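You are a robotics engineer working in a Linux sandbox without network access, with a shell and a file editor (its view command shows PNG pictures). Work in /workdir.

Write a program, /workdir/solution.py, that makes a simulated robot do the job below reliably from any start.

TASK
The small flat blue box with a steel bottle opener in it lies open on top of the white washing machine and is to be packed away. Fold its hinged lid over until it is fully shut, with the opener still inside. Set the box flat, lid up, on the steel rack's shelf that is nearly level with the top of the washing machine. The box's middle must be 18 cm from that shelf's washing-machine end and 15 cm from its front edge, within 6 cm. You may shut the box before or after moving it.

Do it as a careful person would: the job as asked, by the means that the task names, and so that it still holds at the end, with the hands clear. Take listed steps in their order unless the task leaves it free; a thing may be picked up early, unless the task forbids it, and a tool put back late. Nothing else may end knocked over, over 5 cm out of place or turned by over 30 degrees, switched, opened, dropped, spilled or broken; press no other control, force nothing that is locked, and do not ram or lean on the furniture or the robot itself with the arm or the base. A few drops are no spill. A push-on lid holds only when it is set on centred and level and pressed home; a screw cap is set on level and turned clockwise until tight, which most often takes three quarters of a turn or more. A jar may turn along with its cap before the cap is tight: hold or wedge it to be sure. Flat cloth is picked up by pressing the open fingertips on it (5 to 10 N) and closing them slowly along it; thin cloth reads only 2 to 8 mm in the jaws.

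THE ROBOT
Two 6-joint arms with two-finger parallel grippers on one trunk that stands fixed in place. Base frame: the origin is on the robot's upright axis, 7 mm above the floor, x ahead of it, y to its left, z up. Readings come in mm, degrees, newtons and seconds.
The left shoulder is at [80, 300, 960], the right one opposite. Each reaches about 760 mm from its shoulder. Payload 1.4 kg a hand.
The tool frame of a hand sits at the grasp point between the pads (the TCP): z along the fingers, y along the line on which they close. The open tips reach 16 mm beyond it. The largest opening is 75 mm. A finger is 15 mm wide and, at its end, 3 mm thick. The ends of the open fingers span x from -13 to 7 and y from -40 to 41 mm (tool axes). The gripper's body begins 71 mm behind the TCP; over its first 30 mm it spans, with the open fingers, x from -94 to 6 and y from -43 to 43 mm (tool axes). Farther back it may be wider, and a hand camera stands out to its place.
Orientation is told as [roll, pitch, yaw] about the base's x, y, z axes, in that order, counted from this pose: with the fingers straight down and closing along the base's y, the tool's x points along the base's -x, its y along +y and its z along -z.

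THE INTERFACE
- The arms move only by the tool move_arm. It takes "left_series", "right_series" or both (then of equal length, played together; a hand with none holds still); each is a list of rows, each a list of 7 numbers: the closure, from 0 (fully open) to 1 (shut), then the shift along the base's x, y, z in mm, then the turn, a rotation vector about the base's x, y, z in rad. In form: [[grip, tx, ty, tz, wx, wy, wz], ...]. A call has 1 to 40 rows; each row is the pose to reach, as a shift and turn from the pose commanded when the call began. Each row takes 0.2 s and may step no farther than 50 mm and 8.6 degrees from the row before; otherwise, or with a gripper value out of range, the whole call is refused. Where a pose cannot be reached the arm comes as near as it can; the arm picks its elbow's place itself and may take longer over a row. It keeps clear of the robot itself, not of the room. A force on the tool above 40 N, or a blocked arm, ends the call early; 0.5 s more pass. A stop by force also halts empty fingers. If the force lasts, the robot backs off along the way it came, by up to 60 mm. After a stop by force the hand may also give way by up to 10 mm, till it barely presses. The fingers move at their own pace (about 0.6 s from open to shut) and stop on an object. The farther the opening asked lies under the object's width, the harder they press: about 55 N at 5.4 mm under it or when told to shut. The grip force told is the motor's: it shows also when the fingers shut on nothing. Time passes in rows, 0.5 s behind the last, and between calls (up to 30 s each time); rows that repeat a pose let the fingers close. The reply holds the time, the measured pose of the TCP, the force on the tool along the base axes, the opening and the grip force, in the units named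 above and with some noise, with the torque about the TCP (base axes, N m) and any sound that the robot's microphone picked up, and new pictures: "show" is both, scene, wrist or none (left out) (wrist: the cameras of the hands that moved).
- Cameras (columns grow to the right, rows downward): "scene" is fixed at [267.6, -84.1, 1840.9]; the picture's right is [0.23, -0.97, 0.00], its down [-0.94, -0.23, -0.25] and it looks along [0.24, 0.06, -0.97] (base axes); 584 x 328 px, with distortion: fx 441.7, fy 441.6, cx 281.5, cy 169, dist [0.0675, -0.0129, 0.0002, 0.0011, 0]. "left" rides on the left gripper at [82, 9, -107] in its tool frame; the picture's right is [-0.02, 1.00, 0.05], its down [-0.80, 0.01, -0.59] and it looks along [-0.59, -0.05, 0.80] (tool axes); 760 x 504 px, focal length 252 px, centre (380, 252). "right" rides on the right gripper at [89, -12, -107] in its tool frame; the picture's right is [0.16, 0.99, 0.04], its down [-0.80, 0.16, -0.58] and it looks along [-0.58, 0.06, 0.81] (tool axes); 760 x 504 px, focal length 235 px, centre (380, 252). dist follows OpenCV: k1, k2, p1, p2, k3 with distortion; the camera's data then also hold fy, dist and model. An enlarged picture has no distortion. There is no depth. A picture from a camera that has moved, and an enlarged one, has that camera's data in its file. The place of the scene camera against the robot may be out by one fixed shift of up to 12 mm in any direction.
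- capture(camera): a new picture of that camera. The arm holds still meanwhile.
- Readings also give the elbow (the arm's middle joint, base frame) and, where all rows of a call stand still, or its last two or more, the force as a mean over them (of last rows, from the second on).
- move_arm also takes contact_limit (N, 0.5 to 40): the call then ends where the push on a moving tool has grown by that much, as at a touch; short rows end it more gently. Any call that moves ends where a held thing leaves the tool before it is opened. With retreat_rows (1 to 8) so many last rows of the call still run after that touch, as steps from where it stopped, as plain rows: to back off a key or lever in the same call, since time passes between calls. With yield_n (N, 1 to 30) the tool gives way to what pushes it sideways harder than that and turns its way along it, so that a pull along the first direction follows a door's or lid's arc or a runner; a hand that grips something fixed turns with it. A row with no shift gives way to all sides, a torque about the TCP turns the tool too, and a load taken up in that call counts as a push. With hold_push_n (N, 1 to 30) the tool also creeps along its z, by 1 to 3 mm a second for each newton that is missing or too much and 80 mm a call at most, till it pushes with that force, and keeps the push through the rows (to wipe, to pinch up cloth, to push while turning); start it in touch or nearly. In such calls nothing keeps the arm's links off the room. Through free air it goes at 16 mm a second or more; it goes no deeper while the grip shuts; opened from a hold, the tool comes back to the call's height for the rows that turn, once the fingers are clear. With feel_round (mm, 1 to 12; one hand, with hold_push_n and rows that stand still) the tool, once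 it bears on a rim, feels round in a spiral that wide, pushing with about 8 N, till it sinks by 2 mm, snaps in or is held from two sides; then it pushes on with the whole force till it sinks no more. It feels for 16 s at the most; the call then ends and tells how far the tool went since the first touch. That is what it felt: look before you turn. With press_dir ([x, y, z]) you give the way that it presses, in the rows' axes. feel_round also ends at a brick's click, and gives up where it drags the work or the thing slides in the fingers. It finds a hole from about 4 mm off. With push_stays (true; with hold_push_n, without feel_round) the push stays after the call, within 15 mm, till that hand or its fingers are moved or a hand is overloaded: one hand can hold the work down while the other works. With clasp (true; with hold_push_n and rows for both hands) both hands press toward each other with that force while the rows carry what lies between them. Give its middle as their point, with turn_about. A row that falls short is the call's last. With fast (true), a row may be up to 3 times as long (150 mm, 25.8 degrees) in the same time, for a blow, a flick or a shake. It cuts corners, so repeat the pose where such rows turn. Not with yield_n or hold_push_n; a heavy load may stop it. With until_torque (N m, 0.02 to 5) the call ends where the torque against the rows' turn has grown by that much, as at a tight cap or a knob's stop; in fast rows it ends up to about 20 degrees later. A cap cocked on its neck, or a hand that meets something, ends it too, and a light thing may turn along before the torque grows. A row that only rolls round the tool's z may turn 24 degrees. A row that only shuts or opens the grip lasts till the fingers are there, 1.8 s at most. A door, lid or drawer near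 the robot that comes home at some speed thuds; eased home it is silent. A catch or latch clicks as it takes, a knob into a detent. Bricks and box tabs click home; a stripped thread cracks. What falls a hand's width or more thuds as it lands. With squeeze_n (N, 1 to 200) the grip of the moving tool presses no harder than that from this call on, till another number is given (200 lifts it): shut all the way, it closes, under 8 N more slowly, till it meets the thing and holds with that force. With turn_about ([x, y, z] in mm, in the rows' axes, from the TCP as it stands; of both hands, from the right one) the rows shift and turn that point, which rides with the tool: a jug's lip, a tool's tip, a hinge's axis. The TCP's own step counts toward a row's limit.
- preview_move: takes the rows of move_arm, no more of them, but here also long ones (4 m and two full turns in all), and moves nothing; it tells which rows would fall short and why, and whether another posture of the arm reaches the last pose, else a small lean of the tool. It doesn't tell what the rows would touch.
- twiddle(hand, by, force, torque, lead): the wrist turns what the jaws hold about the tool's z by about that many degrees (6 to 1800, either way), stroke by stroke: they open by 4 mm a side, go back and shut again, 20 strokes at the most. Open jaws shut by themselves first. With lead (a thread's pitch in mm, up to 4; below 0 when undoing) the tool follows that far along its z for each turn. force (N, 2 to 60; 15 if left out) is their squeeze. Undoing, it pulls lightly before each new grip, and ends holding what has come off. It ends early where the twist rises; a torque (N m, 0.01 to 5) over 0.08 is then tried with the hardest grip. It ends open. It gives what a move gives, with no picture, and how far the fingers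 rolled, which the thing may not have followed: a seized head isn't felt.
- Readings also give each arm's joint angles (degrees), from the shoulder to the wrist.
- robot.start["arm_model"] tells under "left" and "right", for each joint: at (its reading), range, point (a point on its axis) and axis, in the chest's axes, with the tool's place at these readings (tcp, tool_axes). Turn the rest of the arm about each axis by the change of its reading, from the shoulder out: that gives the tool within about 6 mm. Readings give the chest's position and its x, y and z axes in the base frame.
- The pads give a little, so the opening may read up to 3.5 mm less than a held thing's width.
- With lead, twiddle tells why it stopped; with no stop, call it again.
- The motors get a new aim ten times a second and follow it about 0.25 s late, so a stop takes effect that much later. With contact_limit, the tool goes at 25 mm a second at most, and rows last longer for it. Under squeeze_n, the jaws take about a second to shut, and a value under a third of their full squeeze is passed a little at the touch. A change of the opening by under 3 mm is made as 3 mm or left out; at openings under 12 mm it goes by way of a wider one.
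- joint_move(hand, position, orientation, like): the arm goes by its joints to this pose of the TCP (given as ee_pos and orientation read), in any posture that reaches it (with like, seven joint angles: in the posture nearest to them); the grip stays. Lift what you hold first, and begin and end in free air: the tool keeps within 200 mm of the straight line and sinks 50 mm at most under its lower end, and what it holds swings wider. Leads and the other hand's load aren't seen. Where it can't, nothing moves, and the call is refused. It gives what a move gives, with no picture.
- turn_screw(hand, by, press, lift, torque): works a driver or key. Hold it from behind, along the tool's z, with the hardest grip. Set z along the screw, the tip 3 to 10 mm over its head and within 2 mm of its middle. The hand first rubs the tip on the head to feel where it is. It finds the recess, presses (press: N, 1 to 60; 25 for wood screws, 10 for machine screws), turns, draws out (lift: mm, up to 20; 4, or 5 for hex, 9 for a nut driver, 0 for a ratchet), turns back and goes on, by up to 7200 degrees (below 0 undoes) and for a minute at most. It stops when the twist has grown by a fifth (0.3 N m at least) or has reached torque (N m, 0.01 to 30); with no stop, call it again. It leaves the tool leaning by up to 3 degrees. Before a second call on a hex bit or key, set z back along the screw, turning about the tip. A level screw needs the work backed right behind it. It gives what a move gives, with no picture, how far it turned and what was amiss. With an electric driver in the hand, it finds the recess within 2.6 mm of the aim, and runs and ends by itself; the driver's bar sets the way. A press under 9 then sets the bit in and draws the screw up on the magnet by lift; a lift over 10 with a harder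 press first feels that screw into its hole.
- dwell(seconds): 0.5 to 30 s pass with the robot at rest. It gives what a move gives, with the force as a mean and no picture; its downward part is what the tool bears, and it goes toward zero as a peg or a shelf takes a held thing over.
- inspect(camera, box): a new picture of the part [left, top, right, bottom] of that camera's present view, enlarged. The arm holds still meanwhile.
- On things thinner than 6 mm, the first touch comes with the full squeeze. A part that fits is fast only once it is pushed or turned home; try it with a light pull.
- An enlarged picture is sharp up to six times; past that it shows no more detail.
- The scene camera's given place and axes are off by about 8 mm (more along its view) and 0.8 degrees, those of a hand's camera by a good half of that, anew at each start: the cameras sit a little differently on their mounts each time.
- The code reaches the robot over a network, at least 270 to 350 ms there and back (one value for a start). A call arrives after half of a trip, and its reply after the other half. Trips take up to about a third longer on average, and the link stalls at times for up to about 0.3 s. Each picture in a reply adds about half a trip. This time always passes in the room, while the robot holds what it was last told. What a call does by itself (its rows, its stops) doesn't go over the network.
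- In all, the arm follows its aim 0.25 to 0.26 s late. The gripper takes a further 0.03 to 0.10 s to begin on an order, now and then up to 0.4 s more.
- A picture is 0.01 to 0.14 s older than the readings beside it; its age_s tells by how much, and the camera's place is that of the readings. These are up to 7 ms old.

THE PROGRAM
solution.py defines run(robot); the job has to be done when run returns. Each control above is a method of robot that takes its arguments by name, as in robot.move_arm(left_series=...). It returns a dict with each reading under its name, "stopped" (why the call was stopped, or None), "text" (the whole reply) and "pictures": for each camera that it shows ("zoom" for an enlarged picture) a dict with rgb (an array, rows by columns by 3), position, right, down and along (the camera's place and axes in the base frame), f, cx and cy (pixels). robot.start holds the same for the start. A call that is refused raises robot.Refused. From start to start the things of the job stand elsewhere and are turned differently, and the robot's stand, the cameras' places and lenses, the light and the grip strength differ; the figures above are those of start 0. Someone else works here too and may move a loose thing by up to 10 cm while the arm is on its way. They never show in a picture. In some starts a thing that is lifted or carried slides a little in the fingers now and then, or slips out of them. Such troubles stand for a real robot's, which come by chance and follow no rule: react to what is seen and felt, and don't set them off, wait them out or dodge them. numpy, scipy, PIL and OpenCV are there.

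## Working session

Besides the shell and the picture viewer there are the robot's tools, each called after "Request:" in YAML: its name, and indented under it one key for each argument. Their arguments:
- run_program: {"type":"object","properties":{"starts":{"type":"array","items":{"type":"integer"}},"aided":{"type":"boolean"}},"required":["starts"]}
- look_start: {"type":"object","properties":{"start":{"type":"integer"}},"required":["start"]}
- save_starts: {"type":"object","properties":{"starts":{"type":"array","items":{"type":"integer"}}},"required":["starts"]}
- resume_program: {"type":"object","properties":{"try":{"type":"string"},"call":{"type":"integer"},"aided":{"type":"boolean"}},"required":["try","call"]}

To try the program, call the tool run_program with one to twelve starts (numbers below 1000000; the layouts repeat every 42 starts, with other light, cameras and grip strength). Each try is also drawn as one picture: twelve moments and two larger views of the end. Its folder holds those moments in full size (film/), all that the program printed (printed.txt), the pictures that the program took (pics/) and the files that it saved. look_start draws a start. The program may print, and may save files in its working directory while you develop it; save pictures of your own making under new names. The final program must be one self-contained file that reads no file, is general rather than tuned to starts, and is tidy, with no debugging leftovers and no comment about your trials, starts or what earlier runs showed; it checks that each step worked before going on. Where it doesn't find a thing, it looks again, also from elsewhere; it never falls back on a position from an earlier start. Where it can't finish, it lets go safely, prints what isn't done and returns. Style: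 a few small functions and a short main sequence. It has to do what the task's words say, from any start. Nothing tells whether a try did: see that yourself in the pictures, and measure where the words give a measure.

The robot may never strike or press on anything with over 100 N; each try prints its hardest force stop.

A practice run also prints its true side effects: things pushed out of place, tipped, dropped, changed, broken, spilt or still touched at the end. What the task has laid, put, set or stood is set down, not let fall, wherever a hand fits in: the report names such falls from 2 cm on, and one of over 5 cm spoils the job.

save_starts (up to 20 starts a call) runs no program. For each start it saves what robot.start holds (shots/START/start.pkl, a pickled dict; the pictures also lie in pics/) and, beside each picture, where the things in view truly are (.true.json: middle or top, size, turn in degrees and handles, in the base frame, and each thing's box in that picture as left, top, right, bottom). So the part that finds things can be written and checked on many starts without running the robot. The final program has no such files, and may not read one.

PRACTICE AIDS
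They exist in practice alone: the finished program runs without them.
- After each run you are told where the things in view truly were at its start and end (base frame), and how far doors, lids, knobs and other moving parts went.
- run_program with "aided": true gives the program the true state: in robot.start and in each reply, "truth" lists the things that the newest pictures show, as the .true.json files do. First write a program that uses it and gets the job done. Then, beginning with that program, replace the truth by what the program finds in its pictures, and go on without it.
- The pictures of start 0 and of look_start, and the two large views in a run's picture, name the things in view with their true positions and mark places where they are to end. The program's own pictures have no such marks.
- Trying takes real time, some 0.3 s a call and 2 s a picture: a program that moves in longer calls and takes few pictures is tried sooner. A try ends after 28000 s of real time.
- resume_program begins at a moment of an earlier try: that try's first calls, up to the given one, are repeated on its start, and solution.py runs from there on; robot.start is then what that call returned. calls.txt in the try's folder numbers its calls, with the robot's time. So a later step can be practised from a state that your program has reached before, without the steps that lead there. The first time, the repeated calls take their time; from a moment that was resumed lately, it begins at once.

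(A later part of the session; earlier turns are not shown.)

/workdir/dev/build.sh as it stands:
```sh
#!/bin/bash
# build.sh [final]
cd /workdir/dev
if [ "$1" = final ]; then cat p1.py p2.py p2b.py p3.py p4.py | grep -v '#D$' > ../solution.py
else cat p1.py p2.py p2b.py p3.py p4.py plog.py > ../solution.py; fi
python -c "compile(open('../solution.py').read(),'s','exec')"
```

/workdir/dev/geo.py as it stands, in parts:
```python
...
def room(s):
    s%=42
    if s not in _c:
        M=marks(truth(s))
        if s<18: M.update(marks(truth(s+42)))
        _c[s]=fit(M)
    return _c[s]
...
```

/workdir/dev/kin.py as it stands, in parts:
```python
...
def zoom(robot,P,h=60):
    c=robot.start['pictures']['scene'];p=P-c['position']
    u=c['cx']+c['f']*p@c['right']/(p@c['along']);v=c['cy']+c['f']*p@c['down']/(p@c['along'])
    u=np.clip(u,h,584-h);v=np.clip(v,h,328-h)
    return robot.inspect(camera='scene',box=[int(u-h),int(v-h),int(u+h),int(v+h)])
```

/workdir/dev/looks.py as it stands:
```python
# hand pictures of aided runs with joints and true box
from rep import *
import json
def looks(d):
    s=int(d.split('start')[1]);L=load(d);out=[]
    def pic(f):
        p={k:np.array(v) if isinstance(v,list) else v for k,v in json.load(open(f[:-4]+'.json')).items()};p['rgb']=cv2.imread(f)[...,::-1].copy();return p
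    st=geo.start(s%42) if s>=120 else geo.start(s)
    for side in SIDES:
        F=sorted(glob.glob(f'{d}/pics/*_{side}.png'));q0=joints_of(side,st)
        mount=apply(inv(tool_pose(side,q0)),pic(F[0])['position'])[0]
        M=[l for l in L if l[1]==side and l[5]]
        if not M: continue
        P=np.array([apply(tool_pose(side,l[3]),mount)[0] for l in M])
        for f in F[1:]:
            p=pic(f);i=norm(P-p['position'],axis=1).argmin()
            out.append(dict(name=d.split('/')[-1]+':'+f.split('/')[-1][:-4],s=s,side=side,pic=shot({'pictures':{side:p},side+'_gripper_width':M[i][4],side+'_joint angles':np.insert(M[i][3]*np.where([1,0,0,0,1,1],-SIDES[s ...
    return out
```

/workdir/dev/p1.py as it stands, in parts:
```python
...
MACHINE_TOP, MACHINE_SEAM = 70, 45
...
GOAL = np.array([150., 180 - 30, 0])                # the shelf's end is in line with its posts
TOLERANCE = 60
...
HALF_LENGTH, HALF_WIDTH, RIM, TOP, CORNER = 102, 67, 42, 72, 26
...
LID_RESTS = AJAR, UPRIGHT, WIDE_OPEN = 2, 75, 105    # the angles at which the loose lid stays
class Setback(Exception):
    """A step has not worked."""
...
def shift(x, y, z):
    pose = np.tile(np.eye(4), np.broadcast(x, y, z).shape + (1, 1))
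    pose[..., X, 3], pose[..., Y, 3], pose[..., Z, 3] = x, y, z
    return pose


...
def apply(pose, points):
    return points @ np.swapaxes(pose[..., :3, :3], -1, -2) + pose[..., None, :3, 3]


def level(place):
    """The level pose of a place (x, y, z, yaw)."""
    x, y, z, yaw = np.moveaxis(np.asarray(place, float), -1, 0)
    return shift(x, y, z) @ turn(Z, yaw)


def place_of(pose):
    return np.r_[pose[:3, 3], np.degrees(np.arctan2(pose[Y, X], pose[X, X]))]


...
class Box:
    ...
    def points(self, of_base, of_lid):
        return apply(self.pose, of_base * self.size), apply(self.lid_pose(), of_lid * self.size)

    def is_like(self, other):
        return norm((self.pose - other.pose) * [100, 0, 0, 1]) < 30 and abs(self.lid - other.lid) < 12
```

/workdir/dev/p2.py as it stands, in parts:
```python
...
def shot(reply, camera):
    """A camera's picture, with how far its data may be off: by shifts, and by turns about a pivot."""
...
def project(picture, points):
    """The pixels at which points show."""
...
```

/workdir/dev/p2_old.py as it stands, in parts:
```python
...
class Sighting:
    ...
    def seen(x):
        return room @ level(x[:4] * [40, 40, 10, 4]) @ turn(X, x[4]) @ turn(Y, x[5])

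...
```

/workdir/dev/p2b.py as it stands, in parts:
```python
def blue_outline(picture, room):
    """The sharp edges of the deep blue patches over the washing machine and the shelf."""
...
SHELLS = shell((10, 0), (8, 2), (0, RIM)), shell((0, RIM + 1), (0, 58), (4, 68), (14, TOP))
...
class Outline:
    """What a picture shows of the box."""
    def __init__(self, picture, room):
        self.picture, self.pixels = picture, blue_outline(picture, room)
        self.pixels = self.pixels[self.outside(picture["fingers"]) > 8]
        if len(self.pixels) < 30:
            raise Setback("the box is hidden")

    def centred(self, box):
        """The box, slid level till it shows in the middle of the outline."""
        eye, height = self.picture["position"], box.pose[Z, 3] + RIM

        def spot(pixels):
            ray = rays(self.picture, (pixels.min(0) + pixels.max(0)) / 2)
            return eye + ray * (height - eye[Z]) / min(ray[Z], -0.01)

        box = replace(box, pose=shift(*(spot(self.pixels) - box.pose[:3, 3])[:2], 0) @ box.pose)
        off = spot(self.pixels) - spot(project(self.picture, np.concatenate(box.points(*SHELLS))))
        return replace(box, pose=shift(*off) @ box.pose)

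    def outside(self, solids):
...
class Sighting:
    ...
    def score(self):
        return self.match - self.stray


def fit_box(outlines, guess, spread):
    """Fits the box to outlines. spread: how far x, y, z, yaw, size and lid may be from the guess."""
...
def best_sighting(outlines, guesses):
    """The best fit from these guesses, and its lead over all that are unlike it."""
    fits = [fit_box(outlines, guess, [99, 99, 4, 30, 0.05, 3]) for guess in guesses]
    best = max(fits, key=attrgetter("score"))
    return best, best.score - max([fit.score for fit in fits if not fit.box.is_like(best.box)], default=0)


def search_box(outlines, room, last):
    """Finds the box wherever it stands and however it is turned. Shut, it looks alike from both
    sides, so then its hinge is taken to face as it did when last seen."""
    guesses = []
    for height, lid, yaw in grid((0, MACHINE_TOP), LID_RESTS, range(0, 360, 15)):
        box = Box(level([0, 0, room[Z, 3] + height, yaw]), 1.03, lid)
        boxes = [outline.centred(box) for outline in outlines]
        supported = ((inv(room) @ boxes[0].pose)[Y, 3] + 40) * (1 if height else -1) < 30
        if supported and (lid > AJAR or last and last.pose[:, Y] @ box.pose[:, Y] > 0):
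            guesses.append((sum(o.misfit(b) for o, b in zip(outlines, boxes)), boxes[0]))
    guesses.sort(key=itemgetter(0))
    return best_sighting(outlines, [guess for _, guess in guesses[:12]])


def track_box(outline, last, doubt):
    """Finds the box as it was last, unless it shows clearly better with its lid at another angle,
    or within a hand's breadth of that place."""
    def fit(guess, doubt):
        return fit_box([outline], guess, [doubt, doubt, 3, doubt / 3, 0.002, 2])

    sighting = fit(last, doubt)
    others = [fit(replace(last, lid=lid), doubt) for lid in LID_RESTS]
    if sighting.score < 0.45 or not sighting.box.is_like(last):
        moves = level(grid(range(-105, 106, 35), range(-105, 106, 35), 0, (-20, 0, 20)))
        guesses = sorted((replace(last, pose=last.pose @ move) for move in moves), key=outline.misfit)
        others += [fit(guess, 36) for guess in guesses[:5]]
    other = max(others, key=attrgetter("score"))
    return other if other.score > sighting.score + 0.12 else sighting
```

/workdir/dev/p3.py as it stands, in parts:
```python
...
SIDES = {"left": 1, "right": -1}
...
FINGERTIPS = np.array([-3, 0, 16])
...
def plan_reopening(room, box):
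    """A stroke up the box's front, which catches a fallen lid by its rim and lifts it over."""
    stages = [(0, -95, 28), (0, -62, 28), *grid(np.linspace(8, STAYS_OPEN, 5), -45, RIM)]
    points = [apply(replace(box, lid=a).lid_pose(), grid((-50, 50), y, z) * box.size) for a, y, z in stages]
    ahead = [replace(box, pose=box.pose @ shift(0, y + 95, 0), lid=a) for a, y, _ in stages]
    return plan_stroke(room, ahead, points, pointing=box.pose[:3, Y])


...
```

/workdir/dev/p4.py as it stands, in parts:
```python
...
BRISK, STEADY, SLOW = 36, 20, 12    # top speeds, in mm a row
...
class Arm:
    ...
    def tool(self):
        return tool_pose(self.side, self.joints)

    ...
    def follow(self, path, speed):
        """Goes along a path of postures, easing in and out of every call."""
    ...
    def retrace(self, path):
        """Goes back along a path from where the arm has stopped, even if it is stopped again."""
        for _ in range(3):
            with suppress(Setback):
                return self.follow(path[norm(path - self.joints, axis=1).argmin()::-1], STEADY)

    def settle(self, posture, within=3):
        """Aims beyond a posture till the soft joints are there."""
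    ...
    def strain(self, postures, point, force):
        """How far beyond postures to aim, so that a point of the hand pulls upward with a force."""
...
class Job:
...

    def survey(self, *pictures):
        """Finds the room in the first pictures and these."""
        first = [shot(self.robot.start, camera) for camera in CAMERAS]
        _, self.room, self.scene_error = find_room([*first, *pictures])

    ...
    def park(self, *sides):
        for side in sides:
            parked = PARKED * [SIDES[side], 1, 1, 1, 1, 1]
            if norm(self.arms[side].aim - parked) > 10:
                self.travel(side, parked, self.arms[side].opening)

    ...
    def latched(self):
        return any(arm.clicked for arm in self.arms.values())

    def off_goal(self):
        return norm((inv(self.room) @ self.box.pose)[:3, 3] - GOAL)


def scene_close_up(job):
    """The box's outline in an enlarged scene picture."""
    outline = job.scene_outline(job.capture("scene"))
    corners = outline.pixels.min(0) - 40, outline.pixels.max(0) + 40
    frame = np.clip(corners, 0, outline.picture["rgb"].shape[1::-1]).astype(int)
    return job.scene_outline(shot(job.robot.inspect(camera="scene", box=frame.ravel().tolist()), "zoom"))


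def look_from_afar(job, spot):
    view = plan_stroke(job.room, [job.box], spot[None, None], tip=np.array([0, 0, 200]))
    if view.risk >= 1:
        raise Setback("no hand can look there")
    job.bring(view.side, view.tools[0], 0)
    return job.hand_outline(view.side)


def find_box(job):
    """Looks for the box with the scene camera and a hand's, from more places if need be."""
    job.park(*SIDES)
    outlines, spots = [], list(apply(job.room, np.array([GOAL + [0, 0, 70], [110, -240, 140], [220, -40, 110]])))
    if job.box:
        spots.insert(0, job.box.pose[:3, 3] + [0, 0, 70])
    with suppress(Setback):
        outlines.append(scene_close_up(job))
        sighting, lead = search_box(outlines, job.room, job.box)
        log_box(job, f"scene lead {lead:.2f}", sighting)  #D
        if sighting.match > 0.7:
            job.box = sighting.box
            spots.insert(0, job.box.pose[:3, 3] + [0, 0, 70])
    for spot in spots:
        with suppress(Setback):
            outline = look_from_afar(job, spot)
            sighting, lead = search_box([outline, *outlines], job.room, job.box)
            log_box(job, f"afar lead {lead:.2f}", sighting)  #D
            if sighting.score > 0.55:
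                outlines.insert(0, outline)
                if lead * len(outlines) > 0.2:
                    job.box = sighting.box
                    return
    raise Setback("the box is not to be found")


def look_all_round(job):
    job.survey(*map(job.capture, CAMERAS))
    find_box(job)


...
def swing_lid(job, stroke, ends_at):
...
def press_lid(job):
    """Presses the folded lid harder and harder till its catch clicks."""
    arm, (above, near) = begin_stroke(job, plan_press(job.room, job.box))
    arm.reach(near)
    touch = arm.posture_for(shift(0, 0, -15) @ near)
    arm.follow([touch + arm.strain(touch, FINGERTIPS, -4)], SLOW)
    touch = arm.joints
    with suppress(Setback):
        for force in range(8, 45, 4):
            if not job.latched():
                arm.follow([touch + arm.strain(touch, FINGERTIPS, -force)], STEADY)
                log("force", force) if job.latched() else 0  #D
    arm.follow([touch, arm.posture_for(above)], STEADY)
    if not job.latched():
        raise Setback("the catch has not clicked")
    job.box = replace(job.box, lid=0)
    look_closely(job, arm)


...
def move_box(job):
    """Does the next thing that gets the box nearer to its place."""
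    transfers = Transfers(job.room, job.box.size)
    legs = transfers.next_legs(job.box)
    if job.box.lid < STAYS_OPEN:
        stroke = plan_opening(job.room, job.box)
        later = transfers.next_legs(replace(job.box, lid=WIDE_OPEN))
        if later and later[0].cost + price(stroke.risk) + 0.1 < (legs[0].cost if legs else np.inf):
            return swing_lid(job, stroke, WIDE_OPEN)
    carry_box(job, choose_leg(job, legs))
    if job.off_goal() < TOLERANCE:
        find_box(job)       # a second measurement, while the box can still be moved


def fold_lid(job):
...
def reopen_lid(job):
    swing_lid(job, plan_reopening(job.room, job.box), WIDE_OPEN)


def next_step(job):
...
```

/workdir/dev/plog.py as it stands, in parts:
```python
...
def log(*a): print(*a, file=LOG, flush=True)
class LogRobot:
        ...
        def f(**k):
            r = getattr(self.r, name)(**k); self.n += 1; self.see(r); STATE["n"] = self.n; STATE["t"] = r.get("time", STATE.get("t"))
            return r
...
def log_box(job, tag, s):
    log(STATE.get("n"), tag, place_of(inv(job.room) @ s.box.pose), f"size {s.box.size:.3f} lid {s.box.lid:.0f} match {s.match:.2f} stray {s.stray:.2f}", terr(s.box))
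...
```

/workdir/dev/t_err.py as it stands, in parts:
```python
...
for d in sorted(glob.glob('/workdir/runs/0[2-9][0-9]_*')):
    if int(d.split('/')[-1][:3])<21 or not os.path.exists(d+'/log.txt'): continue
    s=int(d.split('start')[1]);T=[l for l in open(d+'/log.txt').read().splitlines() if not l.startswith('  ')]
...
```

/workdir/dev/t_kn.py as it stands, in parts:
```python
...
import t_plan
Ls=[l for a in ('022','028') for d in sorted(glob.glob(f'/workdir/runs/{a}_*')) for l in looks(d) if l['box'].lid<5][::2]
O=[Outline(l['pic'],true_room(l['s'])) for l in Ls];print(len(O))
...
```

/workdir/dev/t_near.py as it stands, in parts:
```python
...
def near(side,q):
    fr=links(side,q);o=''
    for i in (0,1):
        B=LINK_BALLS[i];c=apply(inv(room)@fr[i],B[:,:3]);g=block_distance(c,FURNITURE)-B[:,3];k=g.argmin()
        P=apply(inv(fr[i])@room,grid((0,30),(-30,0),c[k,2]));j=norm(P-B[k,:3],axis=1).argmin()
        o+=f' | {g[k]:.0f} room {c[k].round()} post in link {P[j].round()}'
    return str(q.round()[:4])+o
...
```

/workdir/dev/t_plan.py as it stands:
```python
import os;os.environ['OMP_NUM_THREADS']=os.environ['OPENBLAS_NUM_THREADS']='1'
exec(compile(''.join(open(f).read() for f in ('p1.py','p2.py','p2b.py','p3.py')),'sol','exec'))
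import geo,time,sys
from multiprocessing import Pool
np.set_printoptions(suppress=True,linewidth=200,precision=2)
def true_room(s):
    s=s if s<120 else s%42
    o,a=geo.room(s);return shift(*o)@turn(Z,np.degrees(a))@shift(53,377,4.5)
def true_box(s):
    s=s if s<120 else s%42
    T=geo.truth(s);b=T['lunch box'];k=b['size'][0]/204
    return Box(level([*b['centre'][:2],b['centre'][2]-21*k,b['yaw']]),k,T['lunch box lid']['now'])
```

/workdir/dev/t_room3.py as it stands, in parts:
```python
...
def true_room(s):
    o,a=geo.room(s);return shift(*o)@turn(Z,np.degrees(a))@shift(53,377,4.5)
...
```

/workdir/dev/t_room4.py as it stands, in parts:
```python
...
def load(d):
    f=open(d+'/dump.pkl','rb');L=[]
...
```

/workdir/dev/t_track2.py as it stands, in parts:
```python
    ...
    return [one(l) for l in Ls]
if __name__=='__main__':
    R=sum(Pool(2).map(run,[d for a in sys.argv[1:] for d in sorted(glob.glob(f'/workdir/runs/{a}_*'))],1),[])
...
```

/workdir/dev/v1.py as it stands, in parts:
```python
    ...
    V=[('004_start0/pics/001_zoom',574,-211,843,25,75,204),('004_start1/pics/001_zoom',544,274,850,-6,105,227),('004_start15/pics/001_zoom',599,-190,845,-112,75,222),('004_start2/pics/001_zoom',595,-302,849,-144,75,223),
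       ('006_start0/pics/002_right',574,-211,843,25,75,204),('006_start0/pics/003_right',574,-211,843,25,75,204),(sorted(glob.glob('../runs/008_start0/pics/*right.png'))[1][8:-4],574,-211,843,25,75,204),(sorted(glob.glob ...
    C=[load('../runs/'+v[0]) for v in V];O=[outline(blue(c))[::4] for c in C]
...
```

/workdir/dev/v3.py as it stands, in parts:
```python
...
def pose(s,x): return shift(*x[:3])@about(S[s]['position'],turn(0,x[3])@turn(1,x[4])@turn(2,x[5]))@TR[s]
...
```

```bash
cd /workdir/dev && cp p2b.py p2b_old.py && python - <<'E'
s=open('p2b.py').read()
s=s.replace("""        off = spot(self.pixels) - spot(project(self.picture, np.concatenate(box.points(*SHELLS))))
        return replace(box, pose=shift(*off) @ box.pose)
""","""        for _ in range(3):
            shown = project(self.picture, np.concatenate(box.points(*SHELLS))).clip(0, self.size)
            box = replace(box, pose=shift(*spot(self.pixels) - spot(shown)) @ box.pose)
        return box
""")
s=s.replace("""        self.picture, self.pixels = picture, blue_outline(picture, room)
""","""        self.picture, self.size, self.pixels = picture, picture["rgb"].shape[1::-1], blue_outline(picture, room)
""")
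s=s.replace("""        return self.match - self.stray
""","""        return (self.match - self.stray) * (0.88 < self.box.size < 1.18)
""")
s=s.replace("""    guesses.sort(key=itemgetter(0))
    return best_sighting(outlines, [guess for _, guess in guesses[:12]])
""","""    guesses = [guess for _, guess in sorted(guesses, key=itemgetter(0))[:12]]
    return best_sighting(outlines, guesses + [replace(last, lid=lid) for lid in LID_RESTS if last])
""")
s=s.replace("""    \"\"\"Finds the box as it was last, unless it shows clearly better with its lid at another angle,
    or within a hand's breadth of that place.\"\"\"""","""    \"\"\"Finds the box as it was last, unless that fits poorly and it shows clearly better with its
    lid at another angle, or within a hand's breadth of that place.\"\"\"""")
s=s.replace("""    sighting = fit(last, doubt)
""","""    sighting = fit(last, doubt)
    if sighting.score > 0.6 and sighting.box.is_like(last):
        return sighting
""")
open('p2b.py','w').write(s)
s=open('p4.py').read()
s=s.replace('outline.picture["rgb"].shape[1::-1]','outline.size')
open('p4.py','w').write(s)
E
cat > t_pairs.py <<'E'
# search_box on (zoom, afar) pairs and track_box on close looks of aided runs
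from looks import *
def pic(f):
    p={k:np.array(v) if isinstance(v,list) else v for k,v in json.load(open(f[:-4]+'.json')).items()};p['rgb']=cv2.imread(f)[...,::-1].copy();return p
def bad(S,b):
    d=place_of(inv(b.pose)@S.box.pose);return norm(d[:2])>40 or abs(d[3])>10 or abs(S.box.lid-b.lid)>12
def pairs(d):
    T=[l for l in open(d+'/log.txt').read().splitlines() if not l.startswith('  ')];s=int(d.split('start')[1]);room=true_room(s)
    Z_=sorted(glob.glob(d+'/pics/*zoom.png'));zn=[int(l.split()[0].strip(':.')) for l in open(d+'/calls.txt') if 'inspect' in l];L={l['n']+1:l for l in looks(d)};out=[];seen=set()
    for l in T:
        if ' afar ' not in l or int(l.split()[0]) not in L: continue
        n=int(l.split()[0]);k=sum(z<n for z in zn)-1;b=L[n]['box'];key=(tuple(place_of(b.pose).round()),round(b.lid))
        if key in seen: continue
        seen.add(key);O=[Outline(L[n]['pic'],room)]
        with suppress(Setback): O.append(Outline(shot({'pictures':{'zoom':pic(Z_[k])}},'zoom'),room))
        shelf=b.pose[Z,3]<room[Z,3]+30
        if not shelf and s%3: continue
        r=[]
        for last in (replace(b,pose=b.pose@level([20,-15,2,4])),replace(b,pose=b.pose@level([250,-250,2,4]))):
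            S,lead=search_box(O,room,last);r+=[bad(S,b),S.score,lead,norm((S.box.pose-b.pose)[:2,3])]
        out.append((f'{d[-12:]}:#{n}',np.r_[shelf,b.lid,len(O),r]))
    return out
def closes(d):
    T=[l for l in open(d+'/log.txt').read().splitlines() if ' close ' in l];s=int(d.split('start')[1]);room=true_room(s);L={l['n']+1:l for l in looks(d)};out=[];rng=np.random.default_rng(s)
    for l in T:
        n=int(l.split()[0])
        if n not in L: continue
        b=L[n]['box'];o=Outline(L[n]['pic'],room);g=replace(b,pose=b.pose@level(rng.normal(0,[6,6,2,1.5])),size=b.size+rng.normal(0,.01))
        out.append((f'{d[-12:]}:#{n}',np.r_[b.lid,[fit_box([o],replace(g,lid=a),[12,12,3,4,.002,2]).score for a in (b.lid,*LID_RESTS)]]))
    return out
if __name__=='__main__':
    D=[d for a in sys.argv[2:] for d in sorted(glob.glob(f'/workdir/runs/{a}_*'))]
    R=sum(Pool(2).map(pairs if sys.argv[1]=='p' else closes,D,1),[]);pickle.dump(R,open(sys.argv[1]+'.pkl','wb'));print(len(R))
    if sys.argv[1]=='p':
        for n,r in R:
            if r[0] or r[3] or r[7]: print(n,r)
E
head -5 ../runs/032_start322/calls.txt | cut -c1-100; time python t_pairs.py p 028 030 031 032
```

```text
1 38.3 s move_arm
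2 47.2 s move_arm
3 47.5 s capture
4 48.1 s inspect
5 53.7 s move_arm
40
028_start170:#91 [  1.   105.     2.     0.     0.73   0.28  10.81   0.     0.73   0.34  10.81]
028_start170:#131 [ 1.    2.5   2.    0.    0.73  0.18 13.55  0.    0.73  0.   13.55]
030_start180:#70 [  1.   105.     2.     0.     0.78   0.36  11.56   0.     0.78   0.36  11.56]
030_start182:#51 [  1.   105.     2.     0.     0.57   0.11   9.12   0.     0.57   0.11   9.12]
031_start216:#72 [  1.   105.     2.     0.     0.68   0.17  12.77   0.     0.68   0.17  12.77]
031_start222:#134 [1.   2.6  2.   0.   0.87 0.2  9.58 0.   0.87 0.46 7.74]
032_start311:#58 [  1.   105.     2.     0.     0.7    0.19   8.59   0.     0.7    0.19   8.59]
032_start312:#47 [  1.   105.     2.     0.     0.97   0.34   7.15   0.     0.97   0.34   7.15]
032_start313:#45 [  1.   105.     2.     0.     0.75   0.4    6.93   0.     0.73   0.38   5.43]
032_start314:#58 [  1.   105.     2.     0.     0.78   0.51   3.33   0.     0.78   0.51   3.33]
032_start315:#67 [  1.   105.     2.     0.     0.7    0.52   0.57   0.     0.7    0.52   0.4 ]
032_start315:#107 [  1.   105.     2.     0.     0.82   0.5    3.36   0.     0.82   0.5    3.24]
032_start315:#125 [1.   2.6  2.   0.   0.72 0.11 0.72 0.   0.72 0.12 0.72]
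032_start316:#49 [  1.   105.     2.     0.     0.53   0.2    7.09   0.     0.53   0.2    7.09]
032_start316:#74 [ 1.   -0.    2.    0.    0.68  0.03  7.99  0.    0.67  0.28  7.26]
032_start317:#68 [  1.   105.     2.     0.     0.67   0.42   2.04   0.     0.68   0.43   1.59]
032_start318:#38 [  1.   105.     2.     0.     0.76   0.18   4.16   0.     0.76   0.18   4.16]
032_start319:#40 [  1.   105.     2.     0.     0.55   0.14  12.18   0.     0.55   0.14  12.18]
032_start320:#39 [  1.   105.     2.     0.     0.88   0.23   8.93   0.     0.88   0.23   8.93]
032_start321:#46 [  1.   105.     2.     0.     0.64   0.64   3.88   0.     0.63   0.63   3.91]
032_start322:#38 [  1.   105.     2.     0.     0.91   0.74   2.56   0.     0.91   0.74   2.56]
032_start322:#66 [  1.   105.     2.     0.     0.95   0.49   1.54   0.     0.95   0.49   1.54]
real	5m29.337s
user	10m6.476s
sys	0m1.453s
```

```bash
cd /workdir/dev; time python t_pairs.py c 028 029 030 031 032; python - <<'E'
import pickle,numpy as np
np.set_printoptions(suppress=True,precision=2,linewidth=200)
R=pickle.load(open('/workdir/dev/c.pkl','rb'));A=np.array([r[1] for r in R]);rest=np.array([2,75,105])
print(np.percentile(A[:,1],[0,1,5,25,50]))
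wrong=abs(A[:,:1]-rest)>14
other=np.where(wrong,A[:,2:],-9).max(1)
for n,r in R:
    if np.where(abs(r[0]-rest)>14,r[2:],-9).max()>r[1]+.06 or r[1]<.42: print(n,r)
for th in (.5,.55,.6,.65,.7,1):
    miss=wrong&((A[:,2:]>th)|((A[:,1:2]<A[:,2:]+.12)&(A[:,2:]>.33)))
    print(th,'false alarms',((A[:,1]<=th)&(other>A[:,1]+.12)).sum(),'missed',miss.sum(),'of',wrong.sum())
E
```

```text
430
[0.27 0.44 0.56 0.72 0.84]
028_start174:#73 [2.6  0.63 0.64 0.69 0.72]
028_start174:#75 [2.6  0.52 0.55 0.5  0.58]
030_start179:#91 [2.6  0.54 0.56 0.52 0.6 ]
030_start182:#42 [105.     0.31   0.33   0.22   0.31]
031_start216:#76 [105.     0.27   0.18   0.31   0.27]
031_start251:#126 [2.6  0.82 0.82 0.9  0.67]
032_start311:#69 [2.6  0.84 0.84 0.96 0.8 ]
032_start312:#64 [-0.    0.77  0.81  0.68  0.83]
032_start314:#70 [2.6  0.72 0.71 0.9  0.53]
032_start315:#118 [2.6  0.73 0.74 0.92 0.92]
032_start315:#129 [2.6  0.72 0.73 0.99 1.  ]
032_start315:#150 [2.6  0.73 0.73 0.96 0.98]
032_start316:#68 [-0.    0.84  0.86  0.98  0.98]
0.5 false alarms 0 missed 283 of 860
0.55 false alarms 0 missed 241 of 860
0.6 false alarms 0 missed 220 of 860
0.65 false alarms 0 missed 191 of 860
0.7 false alarms 0 missed 171 of 860
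1 false alarms 6 missed 114 of 860
real	2m36.785s
user	4m40.961s
sys	0m2.470s
```

```bash
cd /workdir/dev && python - <<'E'
s=open('p4.py').read()
s=s.replace("tip=np.array([0, 0, 200]))","tip=np.array([-50, 0, 200]))")
s=s.replace("""    if job.off_goal() < TOLERANCE:
        find_box(job)       # a second measurement, while the box can still be moved
""","""    if job.off_goal() < TOLERANCE:
        with suppress(Setback):
            find_box(job)   # a second measurement, while the box can still be moved
""")
s=s.replace("""    swing_lid(job, plan_reopening(job.room, job.box), WIDE_OPEN)
""","""    swing_lid(job, plan_reopening(job.room, job.box), WIDE_OPEN)
    find_box(job)
""")
a=s.index("def find_box");b=s.index("def look_all_round")
s=s[:a]+'''def find_box(job):
    """Looks for the box with the scene camera and a hand's, from more places if need be."""
    job.park(*SIDES)
    outlines, handled = [], job.tried and job.box
    spots = list(apply(job.room, np.array([GOAL, [110, -240, MACHINE_TOP], [220, -40, MACHINE_TOP / 2]])))
    if job.box:
        spots.insert(0, job.box.pose[:3, 3])
    with suppress(Setback):
        outlines.append(scene_close_up(job))
        sighting, lead = search_box(outlines, job.room, job.box)
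        log_box(job, f"scene lead {lead:.2f}", sighting)  #D
        if sighting.score > 0.7 and lead > 0.05:
            job.box = sighting.box
            spots.insert(0, job.box.pose[:3, 3])
    for spot in spots:
        with suppress(Setback):
            outline = look_from_afar(job, spot + [0, 0, TOP])
            sighting, lead = search_box([outline, *outlines], job.room, job.box)
            log_box(job, f"afar lead {lead:.2f}", sighting)  #D
            expected = 0.12 * bool(handled and handled.is_like(sighting.box))
            if sighting.score + expected > 0.55:
                outlines.insert(0, outline)
                if (lead + expected) * len(outlines) > 0.2:
                    job.box = sighting.box
                    return
    raise Setback("the box is not to be found")


'''+s[b:]
s=s.replace("""            if not job.latched():
                arm.follow([touch + arm.strain(touch, FINGERTIPS, -force)], STEADY)
                log("force", force) if job.latched() else 0  #D
""","""            if job.latched() or arm.tool[Z, 3] < near[Z, 3] - 60:
                break
            arm.follow([touch + arm.strain(touch, FINGERTIPS, -force)], STEADY)
            log("force", force, near[Z, 3] - arm.tool[Z, 3]) if job.latched() else 0  #D
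""")
open('p4.py','w').write(s)
E
./build.sh; python mock.py 29 30
```

```text
29 sr0.1 |lwall55 FRONT [150,150,-30] sl0.1 sl0.2 The box is packed away. risk 0.12 183s (29)
30 sr0.1 |rlid45 FRONT [150,150,60] sl0.1 sl0.2 The box is packed away. risk 0.08 160s (24)
```

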